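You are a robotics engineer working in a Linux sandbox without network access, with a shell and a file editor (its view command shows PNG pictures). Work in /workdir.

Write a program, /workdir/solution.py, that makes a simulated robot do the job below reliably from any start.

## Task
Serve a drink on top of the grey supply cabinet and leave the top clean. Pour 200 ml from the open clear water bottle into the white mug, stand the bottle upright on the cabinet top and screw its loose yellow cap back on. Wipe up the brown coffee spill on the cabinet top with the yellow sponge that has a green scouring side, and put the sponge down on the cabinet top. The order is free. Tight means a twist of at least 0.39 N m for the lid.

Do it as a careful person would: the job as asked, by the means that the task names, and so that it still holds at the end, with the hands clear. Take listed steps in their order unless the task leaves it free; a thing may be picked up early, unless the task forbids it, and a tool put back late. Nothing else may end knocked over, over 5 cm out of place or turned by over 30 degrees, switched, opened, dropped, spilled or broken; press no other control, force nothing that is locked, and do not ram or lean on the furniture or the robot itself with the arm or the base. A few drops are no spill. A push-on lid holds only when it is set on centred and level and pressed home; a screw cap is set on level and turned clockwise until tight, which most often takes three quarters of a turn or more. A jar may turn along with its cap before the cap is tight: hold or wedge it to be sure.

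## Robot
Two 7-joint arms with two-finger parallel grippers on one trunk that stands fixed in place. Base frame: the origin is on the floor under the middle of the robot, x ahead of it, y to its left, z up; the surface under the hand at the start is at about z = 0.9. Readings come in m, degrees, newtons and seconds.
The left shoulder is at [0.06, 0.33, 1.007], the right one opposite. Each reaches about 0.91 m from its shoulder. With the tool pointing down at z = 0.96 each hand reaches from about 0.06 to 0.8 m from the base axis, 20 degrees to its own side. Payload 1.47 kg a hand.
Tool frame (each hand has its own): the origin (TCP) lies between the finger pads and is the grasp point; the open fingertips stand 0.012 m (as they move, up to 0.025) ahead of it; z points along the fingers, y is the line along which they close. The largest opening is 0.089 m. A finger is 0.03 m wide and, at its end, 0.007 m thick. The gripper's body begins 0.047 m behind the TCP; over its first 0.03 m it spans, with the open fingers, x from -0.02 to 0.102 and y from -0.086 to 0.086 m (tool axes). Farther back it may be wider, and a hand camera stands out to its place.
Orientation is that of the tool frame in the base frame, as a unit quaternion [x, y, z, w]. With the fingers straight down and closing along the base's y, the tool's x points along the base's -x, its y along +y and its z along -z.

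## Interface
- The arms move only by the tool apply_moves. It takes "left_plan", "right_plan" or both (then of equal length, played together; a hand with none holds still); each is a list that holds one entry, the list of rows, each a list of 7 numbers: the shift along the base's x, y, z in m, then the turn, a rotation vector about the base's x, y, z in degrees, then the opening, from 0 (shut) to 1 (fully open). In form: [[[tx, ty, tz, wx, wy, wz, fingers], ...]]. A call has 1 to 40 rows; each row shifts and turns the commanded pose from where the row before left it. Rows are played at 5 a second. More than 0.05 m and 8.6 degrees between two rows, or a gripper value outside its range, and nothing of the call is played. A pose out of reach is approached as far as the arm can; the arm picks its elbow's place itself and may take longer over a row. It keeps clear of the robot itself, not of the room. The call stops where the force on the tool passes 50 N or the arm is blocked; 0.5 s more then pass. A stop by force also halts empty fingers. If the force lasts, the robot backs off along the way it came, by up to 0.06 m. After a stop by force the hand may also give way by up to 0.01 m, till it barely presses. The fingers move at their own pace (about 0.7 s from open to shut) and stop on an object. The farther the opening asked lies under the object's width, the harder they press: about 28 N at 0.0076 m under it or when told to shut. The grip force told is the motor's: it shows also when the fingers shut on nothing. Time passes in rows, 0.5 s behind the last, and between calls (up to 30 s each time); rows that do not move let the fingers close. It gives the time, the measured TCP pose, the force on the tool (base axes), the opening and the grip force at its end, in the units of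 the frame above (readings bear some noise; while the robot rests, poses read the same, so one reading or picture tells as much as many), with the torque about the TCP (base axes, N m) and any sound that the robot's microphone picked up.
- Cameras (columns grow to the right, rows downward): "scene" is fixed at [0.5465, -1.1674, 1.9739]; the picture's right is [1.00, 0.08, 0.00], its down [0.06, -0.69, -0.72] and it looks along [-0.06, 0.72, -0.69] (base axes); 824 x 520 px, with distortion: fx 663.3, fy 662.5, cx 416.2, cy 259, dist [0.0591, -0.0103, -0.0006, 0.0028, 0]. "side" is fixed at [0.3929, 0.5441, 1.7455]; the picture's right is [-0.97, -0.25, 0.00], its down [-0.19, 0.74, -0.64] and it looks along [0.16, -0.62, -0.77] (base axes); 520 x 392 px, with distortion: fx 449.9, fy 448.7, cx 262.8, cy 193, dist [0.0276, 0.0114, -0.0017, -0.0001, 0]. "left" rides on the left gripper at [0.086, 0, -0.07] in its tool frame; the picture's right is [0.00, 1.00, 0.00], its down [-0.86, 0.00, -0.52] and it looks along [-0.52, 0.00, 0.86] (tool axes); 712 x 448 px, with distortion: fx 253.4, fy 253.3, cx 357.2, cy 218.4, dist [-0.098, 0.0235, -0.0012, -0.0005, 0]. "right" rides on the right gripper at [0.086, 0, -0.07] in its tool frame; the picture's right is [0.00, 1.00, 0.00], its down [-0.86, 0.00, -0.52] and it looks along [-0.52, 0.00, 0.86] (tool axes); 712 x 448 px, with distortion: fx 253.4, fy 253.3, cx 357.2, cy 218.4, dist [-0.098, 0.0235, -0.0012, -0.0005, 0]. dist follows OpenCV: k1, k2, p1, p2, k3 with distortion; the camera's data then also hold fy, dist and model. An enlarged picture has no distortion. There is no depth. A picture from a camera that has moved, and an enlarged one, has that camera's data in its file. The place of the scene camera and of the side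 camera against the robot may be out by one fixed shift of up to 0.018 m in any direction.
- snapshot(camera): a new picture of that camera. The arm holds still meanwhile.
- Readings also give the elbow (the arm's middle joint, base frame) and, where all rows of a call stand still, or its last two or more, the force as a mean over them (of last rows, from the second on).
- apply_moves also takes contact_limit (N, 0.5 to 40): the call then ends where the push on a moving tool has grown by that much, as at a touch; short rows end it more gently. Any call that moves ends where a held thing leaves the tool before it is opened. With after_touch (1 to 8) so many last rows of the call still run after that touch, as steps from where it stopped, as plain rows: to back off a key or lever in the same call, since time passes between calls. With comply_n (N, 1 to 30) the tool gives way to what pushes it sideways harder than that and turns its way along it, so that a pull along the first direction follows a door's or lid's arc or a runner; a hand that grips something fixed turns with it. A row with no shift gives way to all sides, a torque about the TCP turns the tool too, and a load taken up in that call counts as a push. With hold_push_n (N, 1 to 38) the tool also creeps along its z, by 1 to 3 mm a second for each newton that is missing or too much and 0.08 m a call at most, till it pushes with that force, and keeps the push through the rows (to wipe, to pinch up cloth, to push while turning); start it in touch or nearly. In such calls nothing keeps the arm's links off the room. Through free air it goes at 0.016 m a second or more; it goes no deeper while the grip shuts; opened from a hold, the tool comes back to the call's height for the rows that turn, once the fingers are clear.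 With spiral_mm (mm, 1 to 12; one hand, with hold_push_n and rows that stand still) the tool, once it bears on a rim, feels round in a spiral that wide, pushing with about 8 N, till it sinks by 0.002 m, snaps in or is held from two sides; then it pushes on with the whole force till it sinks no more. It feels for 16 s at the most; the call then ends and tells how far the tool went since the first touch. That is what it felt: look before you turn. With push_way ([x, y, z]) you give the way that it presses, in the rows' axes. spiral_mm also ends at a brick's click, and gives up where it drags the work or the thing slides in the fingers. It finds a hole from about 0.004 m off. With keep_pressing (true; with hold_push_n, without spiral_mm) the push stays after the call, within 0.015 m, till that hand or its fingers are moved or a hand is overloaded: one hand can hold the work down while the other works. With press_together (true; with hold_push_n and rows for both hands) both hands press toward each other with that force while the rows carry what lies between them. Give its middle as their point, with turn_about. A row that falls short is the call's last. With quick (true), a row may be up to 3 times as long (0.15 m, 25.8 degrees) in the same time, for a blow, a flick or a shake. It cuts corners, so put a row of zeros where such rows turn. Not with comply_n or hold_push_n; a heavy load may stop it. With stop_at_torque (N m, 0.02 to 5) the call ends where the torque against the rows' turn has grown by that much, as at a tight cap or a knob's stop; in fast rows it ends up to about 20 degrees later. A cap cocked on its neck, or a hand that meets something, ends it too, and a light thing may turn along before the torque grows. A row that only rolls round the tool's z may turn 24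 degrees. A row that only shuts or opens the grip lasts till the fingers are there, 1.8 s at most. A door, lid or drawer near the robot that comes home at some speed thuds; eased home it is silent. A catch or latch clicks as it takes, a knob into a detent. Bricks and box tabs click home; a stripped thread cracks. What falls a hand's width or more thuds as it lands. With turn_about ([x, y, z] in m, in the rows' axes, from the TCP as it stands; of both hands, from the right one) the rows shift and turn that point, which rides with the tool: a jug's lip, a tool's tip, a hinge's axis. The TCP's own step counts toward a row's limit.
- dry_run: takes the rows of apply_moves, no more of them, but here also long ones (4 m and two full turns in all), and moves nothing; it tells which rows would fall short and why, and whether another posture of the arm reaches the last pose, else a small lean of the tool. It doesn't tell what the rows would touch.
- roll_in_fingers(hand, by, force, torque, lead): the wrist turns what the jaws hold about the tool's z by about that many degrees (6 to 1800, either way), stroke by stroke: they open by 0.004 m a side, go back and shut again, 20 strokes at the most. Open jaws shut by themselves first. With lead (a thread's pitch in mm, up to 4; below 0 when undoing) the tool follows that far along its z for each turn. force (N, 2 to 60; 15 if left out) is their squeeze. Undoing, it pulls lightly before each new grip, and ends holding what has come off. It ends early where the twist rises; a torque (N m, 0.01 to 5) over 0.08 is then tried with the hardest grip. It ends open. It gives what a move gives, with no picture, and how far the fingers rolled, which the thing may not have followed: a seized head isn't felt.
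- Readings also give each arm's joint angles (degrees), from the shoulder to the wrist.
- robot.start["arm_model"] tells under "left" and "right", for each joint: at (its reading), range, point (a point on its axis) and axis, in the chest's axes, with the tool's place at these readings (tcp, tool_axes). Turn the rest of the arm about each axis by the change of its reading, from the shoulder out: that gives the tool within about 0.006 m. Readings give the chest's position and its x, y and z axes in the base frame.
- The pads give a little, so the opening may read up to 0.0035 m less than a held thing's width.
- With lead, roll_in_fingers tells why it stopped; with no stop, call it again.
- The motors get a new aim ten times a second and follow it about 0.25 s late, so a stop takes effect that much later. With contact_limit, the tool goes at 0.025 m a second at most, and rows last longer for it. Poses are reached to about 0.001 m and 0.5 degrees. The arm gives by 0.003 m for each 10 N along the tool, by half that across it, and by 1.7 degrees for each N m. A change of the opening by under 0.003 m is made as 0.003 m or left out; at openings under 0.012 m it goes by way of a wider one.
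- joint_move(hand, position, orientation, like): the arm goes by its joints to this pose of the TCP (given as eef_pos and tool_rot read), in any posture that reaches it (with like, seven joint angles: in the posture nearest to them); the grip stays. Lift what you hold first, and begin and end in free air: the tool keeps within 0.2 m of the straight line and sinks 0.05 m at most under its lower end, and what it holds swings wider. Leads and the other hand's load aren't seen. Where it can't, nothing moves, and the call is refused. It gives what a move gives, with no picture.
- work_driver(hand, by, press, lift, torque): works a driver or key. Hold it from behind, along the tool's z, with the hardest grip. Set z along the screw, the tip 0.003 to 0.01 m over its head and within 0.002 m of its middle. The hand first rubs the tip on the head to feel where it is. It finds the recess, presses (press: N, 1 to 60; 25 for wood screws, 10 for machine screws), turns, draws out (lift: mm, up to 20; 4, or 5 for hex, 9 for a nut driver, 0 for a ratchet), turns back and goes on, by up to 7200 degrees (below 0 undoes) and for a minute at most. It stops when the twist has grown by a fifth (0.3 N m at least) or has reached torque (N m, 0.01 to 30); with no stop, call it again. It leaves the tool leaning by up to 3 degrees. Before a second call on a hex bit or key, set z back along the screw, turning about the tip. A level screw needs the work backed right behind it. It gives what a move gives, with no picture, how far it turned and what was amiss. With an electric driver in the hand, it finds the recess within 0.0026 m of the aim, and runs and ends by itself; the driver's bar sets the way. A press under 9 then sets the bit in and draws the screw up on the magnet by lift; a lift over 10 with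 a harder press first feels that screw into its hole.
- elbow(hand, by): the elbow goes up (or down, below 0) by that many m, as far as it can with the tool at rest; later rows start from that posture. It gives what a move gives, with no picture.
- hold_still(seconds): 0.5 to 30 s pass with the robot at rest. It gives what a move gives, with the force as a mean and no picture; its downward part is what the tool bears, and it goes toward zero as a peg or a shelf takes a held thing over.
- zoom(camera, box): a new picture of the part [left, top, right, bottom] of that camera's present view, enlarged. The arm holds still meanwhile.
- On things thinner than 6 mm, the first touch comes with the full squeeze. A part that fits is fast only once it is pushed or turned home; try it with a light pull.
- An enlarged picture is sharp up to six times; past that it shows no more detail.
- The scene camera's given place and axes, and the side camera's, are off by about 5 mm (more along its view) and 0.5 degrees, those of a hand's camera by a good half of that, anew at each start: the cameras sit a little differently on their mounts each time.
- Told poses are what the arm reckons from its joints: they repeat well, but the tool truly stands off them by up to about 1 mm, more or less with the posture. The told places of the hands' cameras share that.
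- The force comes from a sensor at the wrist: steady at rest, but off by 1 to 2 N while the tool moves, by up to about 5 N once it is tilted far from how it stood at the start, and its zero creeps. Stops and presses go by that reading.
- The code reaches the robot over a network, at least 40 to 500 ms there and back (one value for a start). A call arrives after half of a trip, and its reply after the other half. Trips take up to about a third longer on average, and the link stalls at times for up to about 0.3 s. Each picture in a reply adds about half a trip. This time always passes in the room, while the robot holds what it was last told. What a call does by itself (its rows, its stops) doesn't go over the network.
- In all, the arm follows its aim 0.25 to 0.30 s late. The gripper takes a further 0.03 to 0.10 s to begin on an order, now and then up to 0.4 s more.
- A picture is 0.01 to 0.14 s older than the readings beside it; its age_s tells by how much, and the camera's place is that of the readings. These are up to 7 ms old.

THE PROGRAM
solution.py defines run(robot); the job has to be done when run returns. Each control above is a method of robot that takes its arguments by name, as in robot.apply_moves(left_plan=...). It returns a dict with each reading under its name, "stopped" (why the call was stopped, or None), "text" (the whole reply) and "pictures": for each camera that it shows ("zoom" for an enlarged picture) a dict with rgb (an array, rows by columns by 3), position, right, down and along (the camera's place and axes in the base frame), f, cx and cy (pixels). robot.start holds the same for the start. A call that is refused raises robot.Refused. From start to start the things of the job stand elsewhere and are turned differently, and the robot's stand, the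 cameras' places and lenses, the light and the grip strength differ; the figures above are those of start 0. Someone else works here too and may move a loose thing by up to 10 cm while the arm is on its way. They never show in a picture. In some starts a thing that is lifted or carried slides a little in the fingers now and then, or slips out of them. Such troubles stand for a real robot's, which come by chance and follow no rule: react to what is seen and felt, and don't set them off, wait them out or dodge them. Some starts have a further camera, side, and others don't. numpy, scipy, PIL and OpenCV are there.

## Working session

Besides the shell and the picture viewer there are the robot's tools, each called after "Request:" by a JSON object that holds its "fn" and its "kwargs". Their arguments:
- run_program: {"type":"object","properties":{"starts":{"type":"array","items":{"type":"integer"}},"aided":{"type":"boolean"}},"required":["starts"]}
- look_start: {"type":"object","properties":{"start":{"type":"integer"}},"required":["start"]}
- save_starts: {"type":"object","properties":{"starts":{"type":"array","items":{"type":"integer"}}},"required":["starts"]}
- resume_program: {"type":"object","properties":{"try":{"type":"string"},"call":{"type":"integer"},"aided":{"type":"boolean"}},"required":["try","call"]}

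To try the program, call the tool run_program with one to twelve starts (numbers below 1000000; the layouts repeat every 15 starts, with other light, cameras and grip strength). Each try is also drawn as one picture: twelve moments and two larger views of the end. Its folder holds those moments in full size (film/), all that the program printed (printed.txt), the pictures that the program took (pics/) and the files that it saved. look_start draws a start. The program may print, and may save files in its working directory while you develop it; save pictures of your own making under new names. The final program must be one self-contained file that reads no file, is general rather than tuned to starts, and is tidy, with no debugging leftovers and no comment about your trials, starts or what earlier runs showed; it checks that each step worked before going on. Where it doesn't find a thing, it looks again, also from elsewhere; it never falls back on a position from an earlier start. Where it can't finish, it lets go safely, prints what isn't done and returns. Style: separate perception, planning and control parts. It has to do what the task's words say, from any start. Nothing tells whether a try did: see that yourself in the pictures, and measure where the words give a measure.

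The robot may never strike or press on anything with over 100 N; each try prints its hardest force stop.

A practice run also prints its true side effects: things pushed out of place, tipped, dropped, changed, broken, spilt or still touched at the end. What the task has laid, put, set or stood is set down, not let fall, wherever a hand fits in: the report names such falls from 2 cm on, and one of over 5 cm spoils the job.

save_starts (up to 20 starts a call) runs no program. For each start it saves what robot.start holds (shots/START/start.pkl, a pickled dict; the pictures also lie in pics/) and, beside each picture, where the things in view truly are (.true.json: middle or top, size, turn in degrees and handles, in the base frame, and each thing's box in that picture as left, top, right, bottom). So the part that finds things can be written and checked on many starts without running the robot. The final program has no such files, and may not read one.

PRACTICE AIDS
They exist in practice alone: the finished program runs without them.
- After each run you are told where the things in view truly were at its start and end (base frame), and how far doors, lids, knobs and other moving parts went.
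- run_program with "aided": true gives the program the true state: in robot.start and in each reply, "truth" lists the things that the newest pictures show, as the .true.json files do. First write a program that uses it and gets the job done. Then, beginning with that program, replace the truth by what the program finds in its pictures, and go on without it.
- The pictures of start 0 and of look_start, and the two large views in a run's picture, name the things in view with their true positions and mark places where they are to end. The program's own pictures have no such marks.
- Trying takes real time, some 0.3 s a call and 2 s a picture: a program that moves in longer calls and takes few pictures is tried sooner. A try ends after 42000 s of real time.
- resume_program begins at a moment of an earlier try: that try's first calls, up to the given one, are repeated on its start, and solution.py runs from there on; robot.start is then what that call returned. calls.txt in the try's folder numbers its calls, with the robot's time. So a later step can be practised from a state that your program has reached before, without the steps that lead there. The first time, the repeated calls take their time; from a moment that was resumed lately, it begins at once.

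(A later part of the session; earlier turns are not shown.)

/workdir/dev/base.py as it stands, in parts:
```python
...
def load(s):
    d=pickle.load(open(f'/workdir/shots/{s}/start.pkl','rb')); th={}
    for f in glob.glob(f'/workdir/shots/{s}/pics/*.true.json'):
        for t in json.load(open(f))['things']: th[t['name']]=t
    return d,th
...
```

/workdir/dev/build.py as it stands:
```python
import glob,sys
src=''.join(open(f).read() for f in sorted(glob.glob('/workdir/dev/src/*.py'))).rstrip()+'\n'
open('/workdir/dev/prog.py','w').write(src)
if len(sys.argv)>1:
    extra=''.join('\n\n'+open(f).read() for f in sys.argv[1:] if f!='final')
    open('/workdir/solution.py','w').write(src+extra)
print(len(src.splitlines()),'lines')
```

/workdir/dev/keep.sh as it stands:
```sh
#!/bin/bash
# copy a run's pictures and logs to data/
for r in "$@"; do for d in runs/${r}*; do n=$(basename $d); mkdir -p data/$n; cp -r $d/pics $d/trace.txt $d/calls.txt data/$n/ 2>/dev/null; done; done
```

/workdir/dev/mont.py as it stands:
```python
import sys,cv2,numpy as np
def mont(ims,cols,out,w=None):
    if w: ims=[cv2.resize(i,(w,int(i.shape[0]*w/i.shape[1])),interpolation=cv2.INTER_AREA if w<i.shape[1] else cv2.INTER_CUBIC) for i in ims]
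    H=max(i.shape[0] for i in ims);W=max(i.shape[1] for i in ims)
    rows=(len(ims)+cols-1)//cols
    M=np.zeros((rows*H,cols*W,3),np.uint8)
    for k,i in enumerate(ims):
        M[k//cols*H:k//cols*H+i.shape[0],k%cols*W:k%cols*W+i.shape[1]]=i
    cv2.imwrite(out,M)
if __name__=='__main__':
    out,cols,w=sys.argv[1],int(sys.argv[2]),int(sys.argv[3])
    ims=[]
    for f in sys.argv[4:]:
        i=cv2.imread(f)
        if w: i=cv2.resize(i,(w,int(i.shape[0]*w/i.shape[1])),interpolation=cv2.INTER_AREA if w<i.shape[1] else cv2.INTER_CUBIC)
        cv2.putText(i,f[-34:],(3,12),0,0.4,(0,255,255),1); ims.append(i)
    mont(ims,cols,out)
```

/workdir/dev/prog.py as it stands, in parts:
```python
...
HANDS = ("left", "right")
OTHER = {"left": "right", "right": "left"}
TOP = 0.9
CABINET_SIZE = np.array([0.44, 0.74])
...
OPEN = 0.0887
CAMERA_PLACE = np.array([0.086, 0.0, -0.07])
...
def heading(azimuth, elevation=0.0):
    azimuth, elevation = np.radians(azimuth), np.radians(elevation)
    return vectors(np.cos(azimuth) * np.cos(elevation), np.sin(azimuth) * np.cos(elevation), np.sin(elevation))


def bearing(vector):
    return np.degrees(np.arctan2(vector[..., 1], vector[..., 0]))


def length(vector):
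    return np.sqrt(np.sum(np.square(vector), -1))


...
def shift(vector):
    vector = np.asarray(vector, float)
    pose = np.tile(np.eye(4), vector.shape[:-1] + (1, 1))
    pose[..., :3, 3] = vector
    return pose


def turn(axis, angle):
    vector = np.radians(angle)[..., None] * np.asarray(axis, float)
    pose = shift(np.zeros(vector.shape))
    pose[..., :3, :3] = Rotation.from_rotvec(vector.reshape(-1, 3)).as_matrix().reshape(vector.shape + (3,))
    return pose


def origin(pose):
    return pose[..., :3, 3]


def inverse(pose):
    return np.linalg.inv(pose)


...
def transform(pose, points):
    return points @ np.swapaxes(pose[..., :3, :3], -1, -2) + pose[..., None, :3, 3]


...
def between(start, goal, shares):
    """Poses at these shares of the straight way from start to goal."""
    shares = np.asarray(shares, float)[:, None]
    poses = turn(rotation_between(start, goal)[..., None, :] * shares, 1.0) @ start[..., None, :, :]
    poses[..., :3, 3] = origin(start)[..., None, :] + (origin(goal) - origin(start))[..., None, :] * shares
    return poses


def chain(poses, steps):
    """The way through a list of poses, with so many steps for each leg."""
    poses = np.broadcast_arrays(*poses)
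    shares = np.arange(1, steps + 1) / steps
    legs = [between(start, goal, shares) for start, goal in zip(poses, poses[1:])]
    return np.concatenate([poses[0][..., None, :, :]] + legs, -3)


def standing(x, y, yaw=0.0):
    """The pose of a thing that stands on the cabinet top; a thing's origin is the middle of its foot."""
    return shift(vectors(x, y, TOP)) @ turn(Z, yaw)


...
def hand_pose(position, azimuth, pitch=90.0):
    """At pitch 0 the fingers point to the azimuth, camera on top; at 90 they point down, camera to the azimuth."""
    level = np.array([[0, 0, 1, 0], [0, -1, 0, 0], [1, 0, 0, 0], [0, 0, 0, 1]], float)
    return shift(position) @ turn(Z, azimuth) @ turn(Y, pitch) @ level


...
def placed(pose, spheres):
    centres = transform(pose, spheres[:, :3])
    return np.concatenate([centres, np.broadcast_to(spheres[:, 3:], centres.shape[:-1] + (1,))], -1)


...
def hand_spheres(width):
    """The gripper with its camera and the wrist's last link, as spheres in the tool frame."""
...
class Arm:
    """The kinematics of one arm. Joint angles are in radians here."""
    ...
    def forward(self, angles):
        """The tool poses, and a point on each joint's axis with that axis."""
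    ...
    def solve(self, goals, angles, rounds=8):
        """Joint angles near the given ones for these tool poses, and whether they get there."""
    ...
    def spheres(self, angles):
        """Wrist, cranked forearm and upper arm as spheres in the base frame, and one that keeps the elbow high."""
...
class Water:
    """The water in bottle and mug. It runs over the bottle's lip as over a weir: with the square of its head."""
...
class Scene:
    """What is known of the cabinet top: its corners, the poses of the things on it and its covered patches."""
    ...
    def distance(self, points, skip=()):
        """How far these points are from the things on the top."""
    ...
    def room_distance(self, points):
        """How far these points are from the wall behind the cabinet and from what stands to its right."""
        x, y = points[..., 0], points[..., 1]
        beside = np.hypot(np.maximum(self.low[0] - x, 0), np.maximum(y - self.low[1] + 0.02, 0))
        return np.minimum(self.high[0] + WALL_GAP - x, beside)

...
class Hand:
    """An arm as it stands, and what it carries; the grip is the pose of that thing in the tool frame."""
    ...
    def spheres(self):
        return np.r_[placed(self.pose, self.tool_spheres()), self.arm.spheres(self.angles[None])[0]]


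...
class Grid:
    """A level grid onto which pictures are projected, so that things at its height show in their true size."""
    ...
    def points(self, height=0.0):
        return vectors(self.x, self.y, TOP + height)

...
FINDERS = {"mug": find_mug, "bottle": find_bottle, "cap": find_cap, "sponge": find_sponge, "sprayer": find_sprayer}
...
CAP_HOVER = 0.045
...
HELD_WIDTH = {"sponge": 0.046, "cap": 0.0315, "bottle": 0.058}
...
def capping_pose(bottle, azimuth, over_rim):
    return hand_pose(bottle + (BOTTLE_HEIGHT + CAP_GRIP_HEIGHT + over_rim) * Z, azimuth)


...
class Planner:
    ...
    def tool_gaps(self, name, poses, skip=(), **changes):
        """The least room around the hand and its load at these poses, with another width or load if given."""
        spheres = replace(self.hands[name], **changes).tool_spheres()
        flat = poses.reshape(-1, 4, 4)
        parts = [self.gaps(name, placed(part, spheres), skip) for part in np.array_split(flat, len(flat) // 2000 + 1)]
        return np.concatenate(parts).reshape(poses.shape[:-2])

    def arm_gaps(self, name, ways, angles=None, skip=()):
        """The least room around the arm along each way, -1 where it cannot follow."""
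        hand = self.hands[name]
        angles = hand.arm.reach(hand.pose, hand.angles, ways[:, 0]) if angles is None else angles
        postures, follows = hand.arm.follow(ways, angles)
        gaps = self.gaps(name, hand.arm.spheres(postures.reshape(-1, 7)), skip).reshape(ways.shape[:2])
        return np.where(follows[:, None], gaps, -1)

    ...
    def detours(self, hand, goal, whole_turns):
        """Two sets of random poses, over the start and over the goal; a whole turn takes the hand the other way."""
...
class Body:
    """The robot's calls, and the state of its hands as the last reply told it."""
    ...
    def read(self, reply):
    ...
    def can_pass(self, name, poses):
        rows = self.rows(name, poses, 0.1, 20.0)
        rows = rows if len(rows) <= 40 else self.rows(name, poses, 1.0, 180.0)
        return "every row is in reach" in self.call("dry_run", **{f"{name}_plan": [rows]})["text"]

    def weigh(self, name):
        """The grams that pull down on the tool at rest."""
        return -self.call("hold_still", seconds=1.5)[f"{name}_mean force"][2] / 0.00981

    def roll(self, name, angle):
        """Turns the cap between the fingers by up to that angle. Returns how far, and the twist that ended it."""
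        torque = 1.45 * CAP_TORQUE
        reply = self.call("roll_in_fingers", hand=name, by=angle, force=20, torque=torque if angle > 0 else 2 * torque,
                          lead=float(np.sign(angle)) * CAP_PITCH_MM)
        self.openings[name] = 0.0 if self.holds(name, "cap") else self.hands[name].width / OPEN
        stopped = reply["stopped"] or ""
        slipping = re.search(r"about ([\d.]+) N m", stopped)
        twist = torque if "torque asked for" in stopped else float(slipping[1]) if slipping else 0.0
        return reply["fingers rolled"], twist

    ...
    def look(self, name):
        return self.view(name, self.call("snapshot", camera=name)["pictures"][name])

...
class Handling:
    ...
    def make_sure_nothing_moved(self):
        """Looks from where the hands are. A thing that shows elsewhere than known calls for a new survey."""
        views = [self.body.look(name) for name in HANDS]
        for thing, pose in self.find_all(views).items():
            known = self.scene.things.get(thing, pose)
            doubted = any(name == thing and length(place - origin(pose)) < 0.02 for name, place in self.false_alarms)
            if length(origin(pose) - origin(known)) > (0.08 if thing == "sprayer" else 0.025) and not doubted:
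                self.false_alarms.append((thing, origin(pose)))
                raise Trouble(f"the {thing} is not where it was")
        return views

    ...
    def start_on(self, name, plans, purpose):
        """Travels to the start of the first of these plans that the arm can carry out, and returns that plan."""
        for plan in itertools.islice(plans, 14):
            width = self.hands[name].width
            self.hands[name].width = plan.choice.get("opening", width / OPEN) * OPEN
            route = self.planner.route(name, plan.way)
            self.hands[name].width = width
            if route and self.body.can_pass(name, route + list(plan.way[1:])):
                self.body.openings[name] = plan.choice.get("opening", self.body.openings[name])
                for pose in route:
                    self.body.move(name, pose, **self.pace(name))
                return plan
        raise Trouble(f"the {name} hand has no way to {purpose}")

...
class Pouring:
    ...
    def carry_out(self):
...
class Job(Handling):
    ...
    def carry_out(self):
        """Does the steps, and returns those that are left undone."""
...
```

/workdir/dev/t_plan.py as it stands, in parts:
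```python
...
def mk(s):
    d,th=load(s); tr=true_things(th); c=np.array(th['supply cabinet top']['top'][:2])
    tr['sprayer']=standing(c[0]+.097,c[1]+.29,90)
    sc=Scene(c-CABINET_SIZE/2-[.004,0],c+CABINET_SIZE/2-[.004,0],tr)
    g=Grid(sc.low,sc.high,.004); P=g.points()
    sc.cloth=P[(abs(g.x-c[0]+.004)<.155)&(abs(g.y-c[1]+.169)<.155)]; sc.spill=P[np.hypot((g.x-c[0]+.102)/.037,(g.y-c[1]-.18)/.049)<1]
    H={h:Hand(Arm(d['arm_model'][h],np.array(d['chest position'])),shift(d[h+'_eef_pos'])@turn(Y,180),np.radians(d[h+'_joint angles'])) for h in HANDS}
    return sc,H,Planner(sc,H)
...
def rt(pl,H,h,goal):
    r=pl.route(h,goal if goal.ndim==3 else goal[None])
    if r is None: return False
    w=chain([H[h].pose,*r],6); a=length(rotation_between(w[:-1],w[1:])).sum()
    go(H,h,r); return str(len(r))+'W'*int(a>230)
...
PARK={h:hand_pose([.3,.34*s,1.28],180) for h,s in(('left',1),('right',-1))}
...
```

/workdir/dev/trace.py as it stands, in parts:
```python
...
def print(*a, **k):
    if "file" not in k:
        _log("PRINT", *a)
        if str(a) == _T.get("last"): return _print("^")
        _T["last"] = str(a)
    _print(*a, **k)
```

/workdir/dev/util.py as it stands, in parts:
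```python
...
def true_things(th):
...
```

```bash
cd /workdir; dev/keep.sh 035; ls runs/035_start95 runs/035_start95/pics | tail -30; tail -22 runs/035_start95/calls.txt | cut -c1-420
```

```text
227_zoom.json
227_zoom.png
228_zoom.json
228_zoom.png
229_zoom.json
229_zoom.png
230_zoom.json
230_zoom.png
231_zoom.json
231_zoom.png
232_zoom.json
232_zoom.png
233_zoom.json
233_zoom.png
234_zoom.json
234_zoom.png
235_zoom.json
235_zoom.png
236_zoom.json
236_zoom.png
237_zoom.json
237_zoom.png
238_zoom.json
238_zoom.png
239_zoom.json
239_zoom.png
240_zoom.json
240_zoom.png
241_zoom.json
241_zoom.png
188 268.6 s zoom
189 269.3 s zoom
190 270.0 s zoom
191 270.6 s zoom
192 271.4 s zoom
193 272.1 s zoom
194 273.1 s zoom
195 273.8 s zoom
196 274.5 s zoom
197 275.2 s zoom
198 276.0 s zoom
199 276.9 s zoom
200 277.8 s zoom
201 278.4 s zoom
202 279.1 s zoom
203 279.9 s zoom
204 280.6 s zoom
205 281.4 s zoom
206 282.1 s zoom
207 282.9 s zoom
208 283.7 s zoom
209 284.4 s zoom
```

View /workdir/runs/035_start95/film.png

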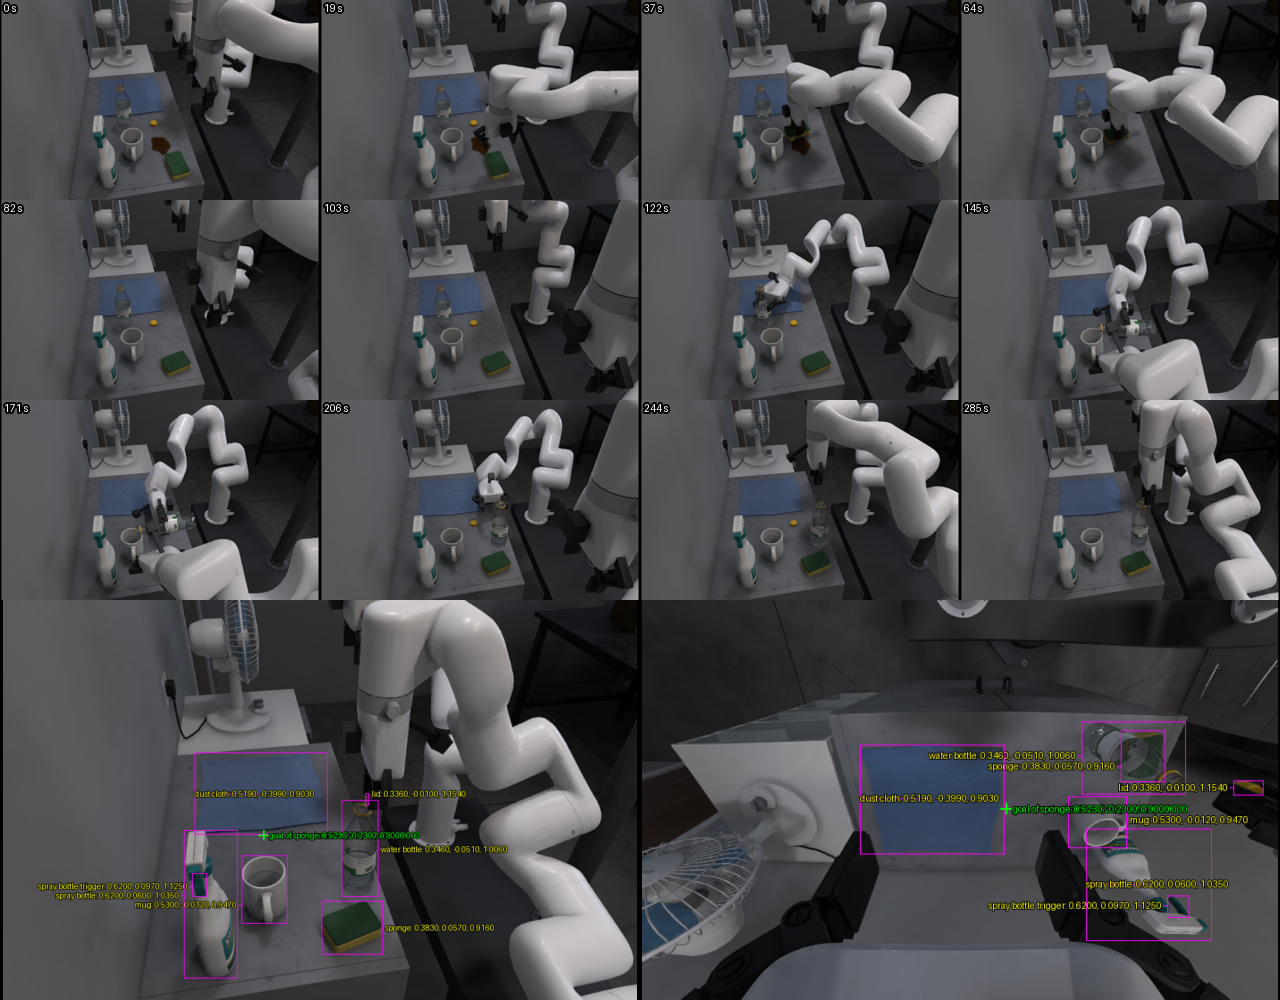

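```bash
cd /workdir; ls runs/035_start95; sed -n 155,188p runs/035_start95/calls.txt | cut -c1-300; ls runs/035_start95/film; python - <<'EOF'
import pickle
s=pickle.load(open('/workdir/shots/5/start.pkl','rb')); print(s['arm_model']['left'])
EOF
```

```text
calls.txt
film
film.png
pics
printed.txt
solution.py
155 219.4 s dry_run
156 222.0 s apply_moves
157 222.2 s dry_run
158 224.0 s apply_moves
159 224.2 s snapshot
160 224.6 s snapshot
161 225.3 s dry_run
162 227.9 s apply_moves
163 228.2 s dry_run
164 230.5 s apply_moves
165 230.7 s zoom
166 231.2 s dry_run
167 235.1 s apply_moves
168 235.4 s dry_run
169 238.6 s apply_moves
170 238.8 s zoom
171 239.5 s dry_run
172 241.0 s apply_moves
173 243.6 s apply_moves
174 246.3 s apply_moves
175 246.5 s snapshot
176 246.9 s snapshot
177 247.4 s zoom
178 248.6 s apply_moves
179 252.0 s apply_moves
180 253.6 s apply_moves
181 253.8 s zoom
182 255.8 s apply_moves
183 256.2 s dry_run
184 259.2 s apply_moves
185 263.3 s apply_moves
186 267.6 s apply_moves
187 267.8 s zoom
188 268.6 s zoom
00_0s.png
01_19s.png
02_37s.png
03_64s.png
04_82s.png
05_103s.png
06_122s.png
07_145s.png
08_171s.png
09_206s.png
10_244s.png
11_285s.png
{'at': [40.06, -13.44, 3.58, 82.51, 0.8, 111.11, -136.31], 'range': [[-175.0, 175.0], [-116.0, 118.0], [-175.0, 175.0], [-3.0, 181.0], [-175.0, 175.0], [-95.0, 178.0], [-175.0, 175.0]], 'point': [[0.06, 0.33, 0.0], [0.06, 0.33, 0.0], [0.0079, 0.3738, 0.285], [0.0448, 0.3385, 0.2972], [0.2547, 0.1351, 0.4918], [0.2547, 0.1351, 0.4918], [0.3094, 0.0828, 0.3945]], 'axis': [[0.0, 0.0, -1.0], [0.6436, 0.7654, 0.0], [0.1779, -0.1496, -0.9726], [0.6888, 0.7248, 0.0145], [-0.6736, 0.6473, -0.3568], [0.6925, 0.7214, 0.0014], [0.0016, -0.0035, 1.0]], 'slides': [False, False, False, False, False, False, False], 'tcp': [0.3091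, 0.0834, 0.2447], 'tool_axes': [[-1.0, 0.0023, 0.0016], [0.0023, 1.0, 0.0035], [-0.0016, 0.0035, -1.0]]}
```

```bash
cd /workdir; cat > solution.py <<'EOF'
def run(robot):
    for k in ("left_eef_pos","left_tool_rot","left_joint angles","right_eef_pos","right_tool_rot","right_joint angles","left_gripper_width"): print(k, robot.start.get(k))
    print(robot.start["text"][:600])
EOF
cat dev/t_plan.py; cat dev/util.py
```

```text
from util import *
def mk(s):
    d,th=load(s); tr=true_things(th); c=np.array(th['supply cabinet top']['top'][:2])
    tr['sprayer']=standing(c[0]+.097,c[1]+.29,90)
    sc=Scene(c-CABINET_SIZE/2-[.004,0],c+CABINET_SIZE/2-[.004,0],tr)
    g=Grid(sc.low,sc.high,.004); P=g.points()
    sc.cloth=P[(abs(g.x-c[0]+.004)<.155)&(abs(g.y-c[1]+.169)<.155)]; sc.spill=P[np.hypot((g.x-c[0]+.102)/.037,(g.y-c[1]-.18)/.049)<1]
    H={h:Hand(Arm(d['arm_model'][h],np.array(d['chest position'])),shift(d[h+'_eef_pos'])@turn(Y,180),np.radians(d[h+'_joint angles'])) for h in HANDS}
    return sc,H,Planner(sc,H)
def go(H,h,poses):
    q,ok=H[h].arm.follow(chain([H[h].pose,*poses],12)[None],H[h].angles); H[h].pose=poses[-1]; H[h].angles=q[0,-1]
    if not ok[0]: print('   !! cannot follow',h)
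def rt(pl,H,h,goal):
    r=pl.route(h,goal if goal.ndim==3 else goal[None])
    if r is None: return False
    w=chain([H[h].pose,*r],6); a=length(rotation_between(w[:-1],w[1:])).sum()
    go(H,h,r); return str(len(r))+'W'*int(a>230)
def first(pl,H,h,plans,tag,skip=(),**ch):
    t0=time.time()
    for k,p in enumerate(itertools.islice(plans,10)):
        if 'opening' in p.choice: H[h].width=p.choice['opening']*OPEN
        n=rt(pl,H,h,p.way)
        if n:
            w=p.way[min(1,len(p.way)-1)]; ch_={a:round(float(b),3) for a,b in p.choice.items()}
            print(f' {tag}[{k},{n}] {origin(w).round(2)} az{bearing(w[:3,0]+w[:3,2]):.0f} p{np.degrees(np.arctan2(-w[2,2],w[2,0])):.0f} {list(ch_.values())} g{pl.tool_gaps(h,chain(list(p.way)+[p.way[-1]],3),skip+("top",)).min()*1000:.0f} {time.time()-t0:.1f}s',end=';'); return p
    print(' ',tag,'FAILED',end=';'); raise Trouble
PARK={h:hand_pose([.3,.34*s,1.28],180) for h,s in(('left',1),('right',-1))}
def take(sc,pl,H,h,n,w):
    p=first(pl,H,h,pl.grasps(h,n),n,(n,)); go(H,h,p.way[1:2]); H[h].grip=inverse(p.way[1])@(sc.things.pop(n) if n=='sponge' else standing(*origin(sc.things.pop(n))[:2],bearing(p.way[1][:3,0]+p.way[1][:3,2]))); H[h].load=n; H[h].width=w; go(H,h,p.way[2:])
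def put(sc,pl,H,h,wish):
    p=first(pl,H,h,pl.placings(h,wish),'put'); go(H,h,p.way[1:2]); sc.things[H[h].load]=p.way[1]@H[h].grip; H[h].width=RELEASE_OPENING[H[h].load]*OPEN; H[h].load=None; go(H,h,p.way[2:])
def park(pl,H,h):
    if not rt(pl,H,h,PARK[h]): print(' park FAILED',h); raise Trouble
    H[h].angles=H[h].arm.solve(PARK[h][None],np.radians([POSTURE]),30)[0][0]
def sim(sc,H,pl):
    for h,s in (('left',1),('right',-1)): H[h].pose=hand_pose([.35,.18*s,1.28],180); H[h].angles=H[h].arm.solve(H[h].pose[None],np.radians([POSTURE]),30)[0][0]
    for h in HANDS: park(pl,H,h)
    home=origin(sc.things['sponge']); take(sc,pl,H,'left','sponge',.043)
    p=first(pl,H,'left',pl.wipes('left',sc.spill),'wipe'); put(sc,pl,H,'left',lambda P:4*length(P-home)); sc.spill=sc.spill[:0]; park(pl,H,'left'); print('\n  ',end='')
    take(sc,pl,H,'right','bottle',.055)
    p=first(pl,H,'right',pl.pours('right',98),'pour')
    q=np.degrees(H['right'].arm.follow(p.way[None],H['right'].angles)[0][0]).astype(int); print(q[0],q[-1],end='')
    w=first(pl,H,'left',pl.watches('left',pl.swept('right',p.way[:-1])),'watch'); e=transform(w.way[0],CAMERA_PLACE[None])[0]-origin(sc.things['mug'])-.075*Z; print('eye az%.0f el%.0f d%.2f'%(bearing(e),np.degrees(np.arcsin(e[2]/length(e))),length(e)),np.degrees(H['left'].angles).astype(int),end=''); park(pl,H,'left'); print('\n  ',end='')
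    put(sc,pl,H,'right',pl.capping_costs); park(pl,H,'right'); b=origin(sc.things['bottle'])
    take(sc,pl,H,'left','cap',.032)
    if not rt(pl,H,'left',capping_pose(b,bearing(b-H['left'].arm.shoulder)-90,CAP_HOVER)): print('no route to neck')
    take(sc,pl,H,'right','bottle',.055); print()
if __name__=='__main__':
  for s in map(int,sys.argv[1:]):
    print(s,end=':')
    try: sim(*mk(s))
    except Trouble: print()
import sys; sys.path.insert(0,'/workdir/dev')
import numpy as np, cv2, glob, time, pickle
from prog import *
from base import load, loadpic
from mont import mont
np.set_printoptions(precision=4,suppress=True,linewidth=200)
def tool_of(pic):
    r,d,a=(np.array(pic[k]) for k in('right','down','along')); s,c=np.sin(np.radians(31.1)),np.cos(np.radians(31.1))
    T=np.eye(4); T[:3,1]=r; T[:3,0]=-c*d-s*a; T[:3,2]=-s*d+c*a; T[:3,3]=np.array(pic['position'])-T[:3,:3]@CAMERA_PLACE; return T
def mkview(png,width=OPEN,gains=None):
    pic=loadpic(png); return View(pic,white_balance(pic['rgb']) if gains is None else gains,placed(tool_of(pic),hand_spheres(width)))
def true_things(th):
    o={}
    if 'mug' in th: m=th['mug']; o['mug']=standing(*(np.array(m['centre'])-0.019*heading(m['yaw']))[:2],m['yaw'])
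    for a,b in(('bottle','water bottle'),('cap','lid'),('sprayer','spray bottle')):
        if b in th: o[a]=standing(*th[b]['centre'][:2],th[b]['yaw'] if a=='sprayer' else 0)
    if 'sponge' in th:
        c=np.array(th['sponge']['corners']); e=max((c[1]-c[0],c[2]-c[1]),key=lambda e:length(e[:2])); o['sponge']=standing(*th['sponge']['centre'][:2],bearing(e))
    return o
```

Request:
{"fn": "resume_program", "kwargs": {"try": "035_start95", "call": 182}}

```text
start 95: the program ran to its end; ended at 256 s after 0 calls; force stops 0; side effects: water bottle/cap is still touched; picture: runs/036_start95/film.png
truly, at the start (base frame, m): water bottle middle [0.555, -0.19, 1.006], turned 52.0 degrees; mug middle [0.53, -0.012, 0.947], turned 90.0 degrees; supply cabinet top top [0.523, -0.23, 0.9], turned -90.0 degrees; sponge middle [0.381, 0.065, 0.916]; spray bottle trigger middle [0.62, 0.097, 1.125], turned to -0.0 degrees (shut 0.0, open 20.0); lid middle [0.43, -0.17, 0.906], turned 90.0 degrees; spray bottle middle [0.62, 0.06, 1.035], turned -90.0 degrees; dust cloth middle [0.519, -0.399, 0.903], its own corners [[0.674, -0.558, 0.903], [0.677, -0.255, 0.903], [0.373, -0.247, 0.904], [0.371, -0.549, 0.904]], 100% lying open
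truly, at the end (base frame, m): water bottle middle [0.346, -0.051, 1.006], turned 87.0 degrees; mug middle [0.53, -0.012, 0.947], turned 90.0 degrees; supply cabinet top top [0.523, -0.23, 0.9], turned -90.0 degrees; sponge middle [0.383, 0.057, 0.916]; lid middle [0.431, -0.17, 0.946], turned 90.0 degrees; dust cloth middle [0.519, -0.399, 0.903], its own corners [[0.674, -0.558, 0.903], [0.677, -0.255, 0.903], [0.373, -0.247, 0.904], [0.371, -0.549, 0.904]], 100% lying open; spray bottle middle [0.62, 0.06, 1.035], turned -90.0 degrees; spray bottle trigger middle [0.62, 0.097, 1.125], turned to -0.0 degrees (shut 0.0, open 20.0)
truly, parts that move: spray bottle trigger turns from 0 (shut) to 20 (open) degrees: -0 at the start, -0 to -0 on the way, -0 at the end
left_eef_pos [0.4292, -0.1694, 0.9678]
left_tool_rot [1.0, -0.002, 0.002, 0.003]
left_joint angles [62.4, 30.7, -12.5, 75.7, 6.6, 73.9, 49.6]
right_eef_pos [0.3001, -0.3385, 1.2796]
right_tool_rot [-0.001, 1.0, 0.0, 0.0]
right_joint angles [77.9, -42.8, -29.0, 86.2, -25.4, 129.9, -141.2]
left_gripper_width 0.0315
t: 255.8
left_eef_pos: [0.4292, -0.1694, 0.9678]
left_tool_rot: [1.0, -0.002, 0.002, 0.003]
left_force: [0.3, -0.4, -0.3]
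left_ft_torque: [0.06, 0.04, 0.01]
left_gripper_width: 0.0315
left_gripper_force: 28.3
left_joint angles: [62.4, 30.7, -12.5, 75.7, 6.6, 73.9, 49.6]
left_elbow: [0.1601, 0.164, 1.233]
right_eef_pos: [0.3001, -0.3385, 1.2796]
right_tool_rot: [-0.001, 1.0, 0.0, 0.0]
right_force: [-0.3, -0.2, 0.2]
right_ft_torque: [0.02, -0.04, 0.0]
right_gripper_width: 0.0889
right_gripper_force: 0.0
right_joint angles: [77.9, -42.8, -29.0, 86.2, -25.4, 129.9, -141.2]
right_elbow: [0.0498, -0
```

Request:
{"fn": "resume_program", "kwargs": {"try": "035_start95", "call": 186}}

```text
start 95: the program ran to its end; ended at 268 s after 0 calls; force stops 0; side effects: water bottle/cap is still touched; picture: runs/037_start95/film.png
truly, at the start (base frame, m): water bottle middle [0.555, -0.19, 1.006], turned 52.0 degrees; mug middle [0.53, -0.012, 0.947], turned 90.0 degrees; supply cabinet top top [0.523, -0.23, 0.9], turned -90.0 degrees; sponge middle [0.381, 0.065, 0.916]; spray bottle trigger middle [0.62, 0.097, 1.125], turned to -0.0 degrees (shut 0.0, open 20.0); lid middle [0.43, -0.17, 0.906], turned 90.0 degrees; spray bottle middle [0.62, 0.06, 1.035], turned -90.0 degrees; dust cloth middle [0.519, -0.399, 0.903], its own corners [[0.674, -0.558, 0.903], [0.677, -0.255, 0.903], [0.373, -0.247, 0.904], [0.371, -0.549, 0.904]], 100% lying open
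truly, at the end (base frame, m): water bottle middle [0.346, -0.051, 1.006], turned 87.0 degrees; mug middle [0.53, -0.012, 0.947], turned 90.0 degrees; supply cabinet top top [0.523, -0.23, 0.9], turned -90.0 degrees; sponge middle [0.383, 0.057, 0.916]; lid middle [0.336, -0.011, 1.154], turned -92.0 degrees; spray bottle trigger middle [0.62, 0.097, 1.125], turned to -0.0 degrees (shut 0.0, open 20.0); spray bottle middle [0.62, 0.06, 1.035], turned -90.0 degrees; dust cloth middle [0.519, -0.399, 0.903], its own corners [[0.674, -0.558, 0.903], [0.677, -0.255, 0.903], [0.373, -0.247, 0.904], [0.371, -0.549, 0.904]], 100% lying open
truly, parts that move: spray bottle trigger turns from 0 (shut) to 20 (open) degrees: -0 at the start, -0 to -0 on the way, -0 at the end
left_eef_pos [0.338, -0.0107, 1.1748]
left_tool_rot [0.02, 1.0, 0.0, 0.0]
left_joint angles [-93.7, -77.3, 28.8, 78.2, 85.0, 151.9, 175.2]
right_eef_pos [0.3, -0.3387, 1.2796]
right_tool_rot [-0.001, 1.0, 0.0, 0.0]
right_joint angles [77.9, -42.8, -29.0, 86.2, -25.4, 129.9, -141.2]
left_gripper_width 0.0315
t: 267.6
left_eef_pos: [0.338, -0.0107, 1.1748]
left_tool_rot: [0.02, 1.0, 0.0, 0.0]
left_force: [-0.2, -0.3, -0.5]
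left_ft_torque: [0.05, -0.03, 0.0]
left_gripper_width: 0.0315
left_gripper_force: 28.3
left_joint angles: [-93.7, -77.3, 28.8, 78.2, 85.0, 151.9, 175.2]
left_elbow: [0.1031, 0.057, 1.116]
left hand out of reach, approached as far as the arm can: row 15 (row 15: joint 7 at its end (1 is at the shoulder); short by 0.004 m and 6.0 degrees)
right_eef_pos: [0.3, -0.3387, 1.2796]
right_tool_rot: [-0.001, 1.0, 0.0, 0.0]
right_force: [-0.4, -0.2, 0.3]
right_ft_torque: [0.03, -0.06, 0.0]
```

```bash
cd /workdir/dev; python build.py final; cat > fake.py <<'EOF'
"""Kinematic stand-in: the real Job with perception stubbed by truth + noise. usage: fake.py first last [v]"""
import os; os.environ['OMP_NUM_THREADS']=os.environ['OPENBLAS_NUM_THREADS']='1'
from util import *
import prog as P, types, io, contextlib, copy
_L={}
class Fake:
    class Refused(Exception): pass
    def __init__(s,seed):
        s.rng=r=np.random.default_rng(seed); lay=seed%15
        if lay not in _L: _L[lay]=load(lay)
        d,th=_L[lay]; s.tr=true_things(th); c=np.array(th['supply cabinet top']['top'][:2])
        s.tr['sprayer']=standing(c[0]+.097,c[1]+.29,90)
        s.sc=Scene(c-CABINET_SIZE/2-[.004,0],c+CABINET_SIZE/2-[.004,0],s.tr)
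        g=Grid(s.sc.low,s.sc.high,.004); Q=g.points()
        s.cloth=Q[(abs(g.x-c[0]+.004)<.155)&(abs(g.y-c[1]+.169)<.155)]; s.spill=Q[np.hypot((g.x-c[0]+.102)/.037,(g.y-c[1]-.18)/.049)<1]
        s.H={h:Hand(Arm(d['arm_model'][h],np.array(d['chest position'])),shift(d[h+'_eef_pos'])@turn(Y,180),np.radians(d[h+'_joint angles'])) for h in HANDS}
        for h in s.H.values(): h.arm.low-=np.radians(7); h.arm.high+=np.radians(7); h.arm.bent=h.arm.low.copy()
        s.t=0; s.water=Water(); s.water.kept=r.uniform(290,420); s.on=False; s.notes=[]; s.worst={}; s.slid=None
        s.disturb=(r.uniform(5,220),r.choice(['mug','bottle','sponge','cap'])) if seed%4 and seed>=0 else None
        s.slide_at=r.uniform(100,260) if r.random()<.3 else None
        s.start={**d,**s.reply()}
    def reply(s,stopped=None,**k):
        o={'t':s.t,'stopped':stopped,'text':'',**k}
        for n,h in s.H.items():
            o.update({n+'_eef_pos':origin(h.pose).copy(),n+'_tool_rot':Rotation.from_matrix(h.pose[:3,:3]).as_quat(),n+'_joint angles':np.degrees(h.angles),n+'_gripper_width':h.width,n+'_gripper_force':h.squeeze,
              n+'_mean force':[0,0,-(s.water.kept+20)*.00981*(h.load=='bottle')]})
        return o
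    def pose(s,t):
        for h in s.H.values():
            if h.load==t: return h.pose@h.grip
        return s.tr.get(t)
    def meddle(s):
        if s.disturb and s.t>s.disturb[0] and s.disturb[1] in s.tr:
            t=s.disturb[1]; R={'mug':.05,'bottle':.04,'sponge':.06,'cap':.025}[t]; S=np.concatenate([h.spheres() for h in s.H.values()])[:,:3]
            if length(S-origin(s.tr[t])).min()<.2: return
            for _ in range(50):
                p=shift(s.rng.uniform(.04,.1)*heading(s.rng.uniform(0,360)))@s.tr[t]; o=origin(p)
                if s.sc.distance(o+.01*Z,(t,))>R+.02 and (o[:2]>s.sc.low+R).all() and (o[:2]<s.sc.high-R).all() and length(np.r_[s.cloth,s.spill]-o).min()>R and length(S-o).min()>.2:
                    s.tr[t]=p; s.notes.append(f'moved {t} {o[:2].round(2)}@{s.t:.0f}'); break
            s.disturb=None
    def step(s,h,pose,q,row):
        g=turn(np.array(row[3:6]),1.0)@pose; g[:3,3]=origin(pose)+row[:3]
        for m in between(pose,g,np.linspace(0,1,2+int(max(length(row[:3])/.03,length(row[3:6])/6)))[1:]): q,ok=h.arm.solve(m[None],q[None],12); q=q[0]
        return g,q,ok[0]
    def low(s,k,v,info=''):
        if v<s.worst.get(k,(9,))[0]: s.worst[k]=(round(float(v),3),f'{s.t:.0f}s{info}')
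    def watch(s,n):
        h=s.H[n]; A=h.arm.spheres(h.angles[None])[0]; S=np.r_[placed(h.pose,hand_spheres(h.width)),A[:-2]]
        for t in s.tr:
            near=length((origin(s.tr[t])-origin(h.pose))[:2])<.11 and not h.load and t not in('mug','sprayer') or (t=='bottle' and h.load=='cap' and length((origin(s.tr[t])-origin(h.pose))[:2])<.01)
            if not near: s.low('thing',(s.sc.distance(S[:,:3],s.tr.keys()-{t})-S[:,3]).min(),f' {n} {t}')
        O=s.H[OTHER[n]].spheres()[:-2]; s.low('arms',(length(S[:,None,:3]-O[:,:3])-S[:,None,3]-O[:,3]).min())
        s.low('wall',(s.sc.room_distance(S[:,:3])-S[:,3]).min()); s.low('elbow',A[-1,2]+.1-TOP,' '+n+str(np.degrees(h.angles).astype(int)))
    def apply_moves(s,left_plan=None,right_plan=None,contact_limit=None,hold_push_n=None,**k):
        n='left' if left_plan else 'right'; h=s.H[n]; cmd=h.pose; stop=None; s.meddle()
        for row in (left_plan or right_plan)[0]:
            cmd,h.angles,ok=s.step(h,cmd,h.angles,row); h.pose=cmd if ok else h.arm.forward(h.angles[None])[0][0]; s.t+=.2; w=row[6]*OPEN
            if h.load and w>{'sponge':.06,'cap':.033,'bottle':.064}[h.load]:
                p=s.pose(h.load)
                if h.load=='cap' and p[2,3]>1.09: s.on=True
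                else:
                    if p[2,3]>TOP+.01: s.notes.append('DROP '+h.load)
                    s.tr[h.load]=standing(*origin(p)[:2],bearing(p[:3,0]))
                h.load=None; h.squeeze=0
            elif not h.load and w<h.width:
                for t,W,z in (('sponge',.06,.033),('cap',.032,.0275),('bottle',.064,.118)):
                    if t in s.tr and w<W and length(origin(s.tr[t])+z*Z-origin(h.pose))<.03: h.load,h.grip,h.squeeze,h.width=t,inverse(h.pose)@s.tr.pop(t),9,HELD_WIDTH[t]
            if not h.load: h.width=w
            s.watch(n)
            if h.load=='bottle': s.water.run([np.degrees(np.arccos(min(1,s.pose('bottle')[2,2])))],.2)
            if hold_push_n: s.spill=s.spill[:0]
            if contact_limit and h.load:
                z=s.pose(h.load)[2,3]
                if z<=TOP or 1.05<z<TOP+.207: stop='touch'; break
        return s.hold_still(.7,stop)
    def hold_still(s,seconds,stop=None):
        s.t+=seconds
        if 'bottle' not in s.tr: s.water.run([np.degrees(np.arccos(min(1,s.pose('bottle')[2,2])))]*4,seconds)
        return s.reply(stop)
    def dry_run(s,left_plan=None,right_plan=None):
        h=s.H['left' if left_plan else 'right']; p,q=h.pose,h.angles
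        for row in (left_plan or right_plan)[0]:
            p,q,ok=s.step(h,p,q,row)
            if not ok: return {'text':'short'}
        return {'text':'every row is in reach'}
    def joint_move(s,hand,position,orientation,like):
        h=s.H[hand]; h.angles=h.arm.solve(h.pose[None],np.radians([like]),40)[0][0]; s.t+=3; return s.reply()
    def roll_in_fingers(s,hand,**k): s.t+=20; return s.reply('torque asked for',**{'fingers rolled':220})
def patch(R):
    r=R.rng; off={t:r.normal(0,.003,3)*[1,1,0] for t in FINDERS}; V=lambda b,n:types.SimpleNamespace(place=transform(b.hands[n].pose,CAMERA_PLACE[None])[0])
    P.Body.look=lambda b,n:(b.read(R.hold_still(.3)),V(b,n))[1]; P.Body.zoom=lambda b,n,*a:b.look(n)
    for t in FINDERS: FINDERS[t]=lambda v,g,t=t:shift(off[t])@(R.tr[t] if t not in('cap','bottle') else standing(*origin(R.tr[t])[:2])) if t in R.tr else None
    e=r.normal(0,.003,2); P.find_cabinet=lambda v:(R.sc.low+e,R.sc.high+e); P.find_patch=lambda v,g,l,a:R.cloth if l=='blue' else R.spill
    P.find_film=lambda *a:R.spill; P.find_sponge=lambda v,g:R.tr.get('sponge'); P.shows_sponge=lambda v,p:length(origin(p)-origin(R.tr['sponge']))<.02
    def near(t,g,slack):
        p=R.pose(t); return origin(p).copy() if p is not None and length(origin(p)-origin(g))<slack else None
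    P.measure_from_above=lambda v,t,g,slack,sq:near(t,g,slack); P.measure_from_side=lambda v,g,slack,sq=1:near('bottle',g,slack)
    def slides():
        if R.slide_at and R.t>R.slide_at: R.slide_at=None; return True
    P.measure_held_cap=lambda v,f:.003 if f[2,3]>1 and slides() else 0.; P.measure_held_bottle=lambda v,t,g:None if slides() else g
    P.measure_cap_gap=lambda *a:.002; P.measure_mug=lambda v,g:near('mug',g,.03); P.measure_serving=lambda *a:R.water.served+5 if R.water.served>25 else None
class J(Job):
    seed=0
    def survey(s,*a,**k):
        if s.seed: s.planner.random=np.random.default_rng(s.seed); s.seed=0
        return super().survey(*a,**k)
def one(seed):
    R=Fake(seed); patch(R); out=io.StringIO(); t=time.time(); j=J(R); j.seed=seed+1; one.R,one.j=R,j
    with contextlib.redirect_stdout(out): un=j.carry_out()
    T=[l.split(': ',1)[1][:-1]+'/'+l.split()[2][:4] for l in out.getvalue().splitlines() if 'not where it was' not in l and 'slid' not in l]
    W={k:v for k,v in R.worst.items() if v[0]<{'thing':.002,'arms':.003,'wall':.002,'elbow':.2}[k]}
    print(seed,f'L{seed%15}','FAIL' if un else 'ok',f'{R.t:.0f}s cpu{time.time()-t:.0f}',*([R.notes] if T or W else []),*[f'{T.count(x)}x {x}' for x in dict.fromkeys(T)],W or '',flush=True)
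if __name__=='__main__':
    a=sys.argv[1:]
    for seed in (range(int(a[0]),int(a[1])) if len(a)==2 else map(int,a[0].split(','))): one(seed)
EOF
(timeout 560 python fake.py 0 15 > /tmp/f1.txt 2>&1 &  timeout 560 python fake.py 15 30 > /tmp/f2.txt 2>&1; wait); cat /tmp/f1.txt /tmp/f2.txt | cut -c1-300
```

```text
1849 lines
0 L0 ok 316s cpu9 
1 L1 ok 261s cpu8 
2 L2 ok 311s cpu11 
3 L3 ok 314s cpu10 
4 L4 ok 316s cpu10 
5 L5 ok 327s cpu12 
6 L6 ok 307s cpu10 
7 L7 ok 254s cpu8 
8 L8 ok 306s cpu10 [] {'elbow': (0.193, '255s right[  91  -75  -77  161   47   19 -122]')}
9 L9 ok 280s cpu8 
10 L10 ok 335s cpu13 
11 L11 ok 249s cpu6 
12 L12 ok 260s cpu7 
13 L13 ok 323s cpu9 
14 L14 ok 320s cpu12 
15 L0 ok 316s cpu10 
16 L1 ok 279s cpu11 
17 L2 ok 277s cpu11 ['moved bottle [0.7  0.02]@44'] {'thing': (-0.002, '81s right mug')}
18 L3 ok 402s cpu14 ['moved cap [ 0.57 -0.12]@214'] 1x the right hand did not arrive: it is out of reach/wipi 
19 L4 ok 371s cpu12 
20 L5 ok 270s cpu8 
21 L6 ok 347s cpu11 
22 L7 ok 267s cpu9 
23 L8 ok 334s cpu10 
24 L9 ok 258s cpu7 
25 L10 ok 261s cpu7 
26 L11 ok 257s cpu7 
27 L12 ok 280s cpu8 
28 L13 ok 272s cpu7 
29 L14 ok 386s cpu13 ['moved mug [ 0.47 -0.03]@119'] {'elbow': (0.183, '183s right[ 102   84 -158  122   73   78  -16]')}
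```

```bash
cd /workdir/dev; (python fake.py 30 150 > /tmp/f1.txt 2>&1 &  python fake.py 150 270 > /tmp/f2.txt 2>&1; wait); cat /tmp/f1.txt /tmp/f2.txt | grep -v "cpu[0-9]* $" | cut -c1-330
```

```text
Still running in the background as job /tmp/bash_jobs.1000/1511572abc9e (pid 10312).
```

```bash
cat /tmp/f1.txt /tmp/f2.txt | grep -c FAIL; cat /tmp/f1.txt /tmp/f2.txt | grep -v "cpu[0-9]* $" | sed 's/the //g; s/ hand//g; s/has no way to/nowayto/g; s/did not arrive: it is out of reach/short/g; s/cpu[0-9]* //; s/  */ /g' | cut -c1-250
```

```text
2
33 L3 ok 377s ['moved cap [ 0.48 -0.07]@201'] {'elbow': (0.185, '41s right[ 109 82 -143 126 61 66 -6]')}
48 L3 ok 313s [] {'elbow': (0.151, '41s right[ 121 89 -139 145 60 63 3]')}
65 L5 ok 415s ['moved bottle [ 0.38 -0.09]@172'] 1x left nowayto where it should go/scre 
69 L9 FAIL 360s ['moved cap [ 0.54 -0.16]@158'] 8x left nowayto cap/scre 
70 L10 ok 309s ['moved bottle [ 0.4 -0.08]@163'] 1x left nowayto where it should go/scre 
93 L3 ok 315s ['moved bottle [ 0.49 -0.01]@206'] {'thing': (0.001, '215s left bottle')}
116 L11 ok 265s [] {'elbow': (0.166, '158s right[ 144 87 -146 139 87 64 -51]')}
118 L13 ok 354s ['moved bottle [ 0.38 -0.05]@225'] 1x left nowayto a place for cap/scre 
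171 L6 ok 355s ['moved bottle [ 0.4 -0.03]@170'] {'thing': (-0.011, '171s left bottle')}
173 L8 ok 353s ['moved bottle [ 0.36 -0.12]@205'] 1x left nowayto where it should go/scre 
174 L9 ok 298s ['moved bottle [ 0.45 -0.01]@188'] {'thing': (-0.003, '190s left bottle')}
219 L9 ok 307s ['moved bottle [ 0.42 -0.06]@159'] 1x left nowayto where it should go/scre 
228 L3 ok 325s [] 1x right short/wipi 
231 L6 ok 365s ['moved bottle [ 0.51 -0.03]@193'] {'arms': (0.0, '353s'), 'elbow': (0.157, '351s right[ 152 87 -132 145 51 57 18]')}
242 L2 ok 331s ['moved bottle [0.52 0.05]@194'] 1x bottle is not under/scre 
258 L3 FAIL 418s ['moved cap [ 0.55 -0.17]@203'] 8x left nowayto cap/scre 
```

```bash
cd /workdir/dev; cat > t30.py <<'EOF'
from t_plan import *
def state(call):
    sc,H,pl=mk(5); sc.things['bottle']=standing(.346,-.051); sc.things.pop('cap'); sc.spill=sc.spill[:0]
    h=H['right']; h.pose=PARK['right']; h.angles=np.radians([77.9,-42.8,-29.0,86.2,-25.4,129.9,-141.2])
    h=H['left']; p,q,a={182:([0.4292,-0.1694,0.9678],[1.0,-0.002,0.002,0.003],[62.4,30.7,-12.5,75.7,6.6,73.9,49.6]),186:([0.338,-0.0107,1.1748],[0.02,1.0,0,0],[-93.7,-77.3,28.8,78.2,85.0,151.9,175.2])}[call]
    h.pose=shift(p); h.pose[:3,:3]=Rotation.from_quat(q).as_matrix(); h.angles=np.radians(a); h.load='cap'; h.width=.0315; h.grip=inverse(hand_pose([0,0,.0275],0))
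    return sc,H,pl
if __name__=='__main__':
    for k in range(12):
        sc,H,pl=state(182); pl.random=np.random.default_rng(k); b=origin(sc.things['bottle']); t=time.time()
        print(rt(pl,H,'left',capping_pose(b,bearing(b-H['left'].arm.shoulder)-60,CAP_HOVER)),np.degrees(H['left'].angles).astype(int),round(time.time()-t,1))
    sc,H,pl=state(182); h=H['left']; goal=capping_pose(b,bearing(b-h.arm.shoulder)-60,CAP_HOVER)
    ways=chain([h.pose[None],*pl.detours(h,goal,np.zeros(600)),goal[None]],10); T=pl.tool_gaps('left',ways); A=pl.arm_gaps('left',ways,h.angles).min(1)
    print('ends',T[0,[0,-1]],'tool ok',(T.min(1)>.025).mean(),(T.min(1)>.0125).mean(),'arm ok',(A>.004).mean(),'both',((T.min(1)>.025)&(A>.004)).mean())
    for k in range(4):
        sc,H,pl=state(186); pl.random=np.random.default_rng(k); print('park',rt(pl,H,'left',PARK['left']),np.degrees(H['left'].angles).astype(int))
EOF
python t30.py
```

```text
3 [ 57   4  -4  74   0 100 -60] 0.2
3 [ 57   4  -4  74   0 100 -60] 0.4
3 [ 55   4  -2  74   0 100 -60] 0.1
3 [ 53   4   0  74   0 100 -60] 0.1
3 [ 54   4  -1  74   0 100 -60] 0.1
3 [ 54   4  -1  74   0 100 -60] 0.1
3 [ 55   4  -2  74   0 100 -60] 0.1
3 [ 55   4  -2  74   0 100 -60] 0.1
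3 [ 59   4  -6  74   0 100 -60] 0.1
3 [ 56   4  -3  74   0 100 -60] 0.1
3 [ 59   4  -6  74   0 100 -60] 0.1
3 [ 56   4  -3  74   0 100 -60] 0.1
ends [0.0402 0.041 ] tool ok 0.405 0.4816666666666667 arm ok 0.5366666666666666 both 0.043333333333333335
park 1 [-106  -52   27   83   34  139  118]
park 1 [-106  -52   27   83   34  139  118]
park 1 [-106  -52   27   83   34  139  118]
park 1 [-106  -52   27   83   34  139  118]
```

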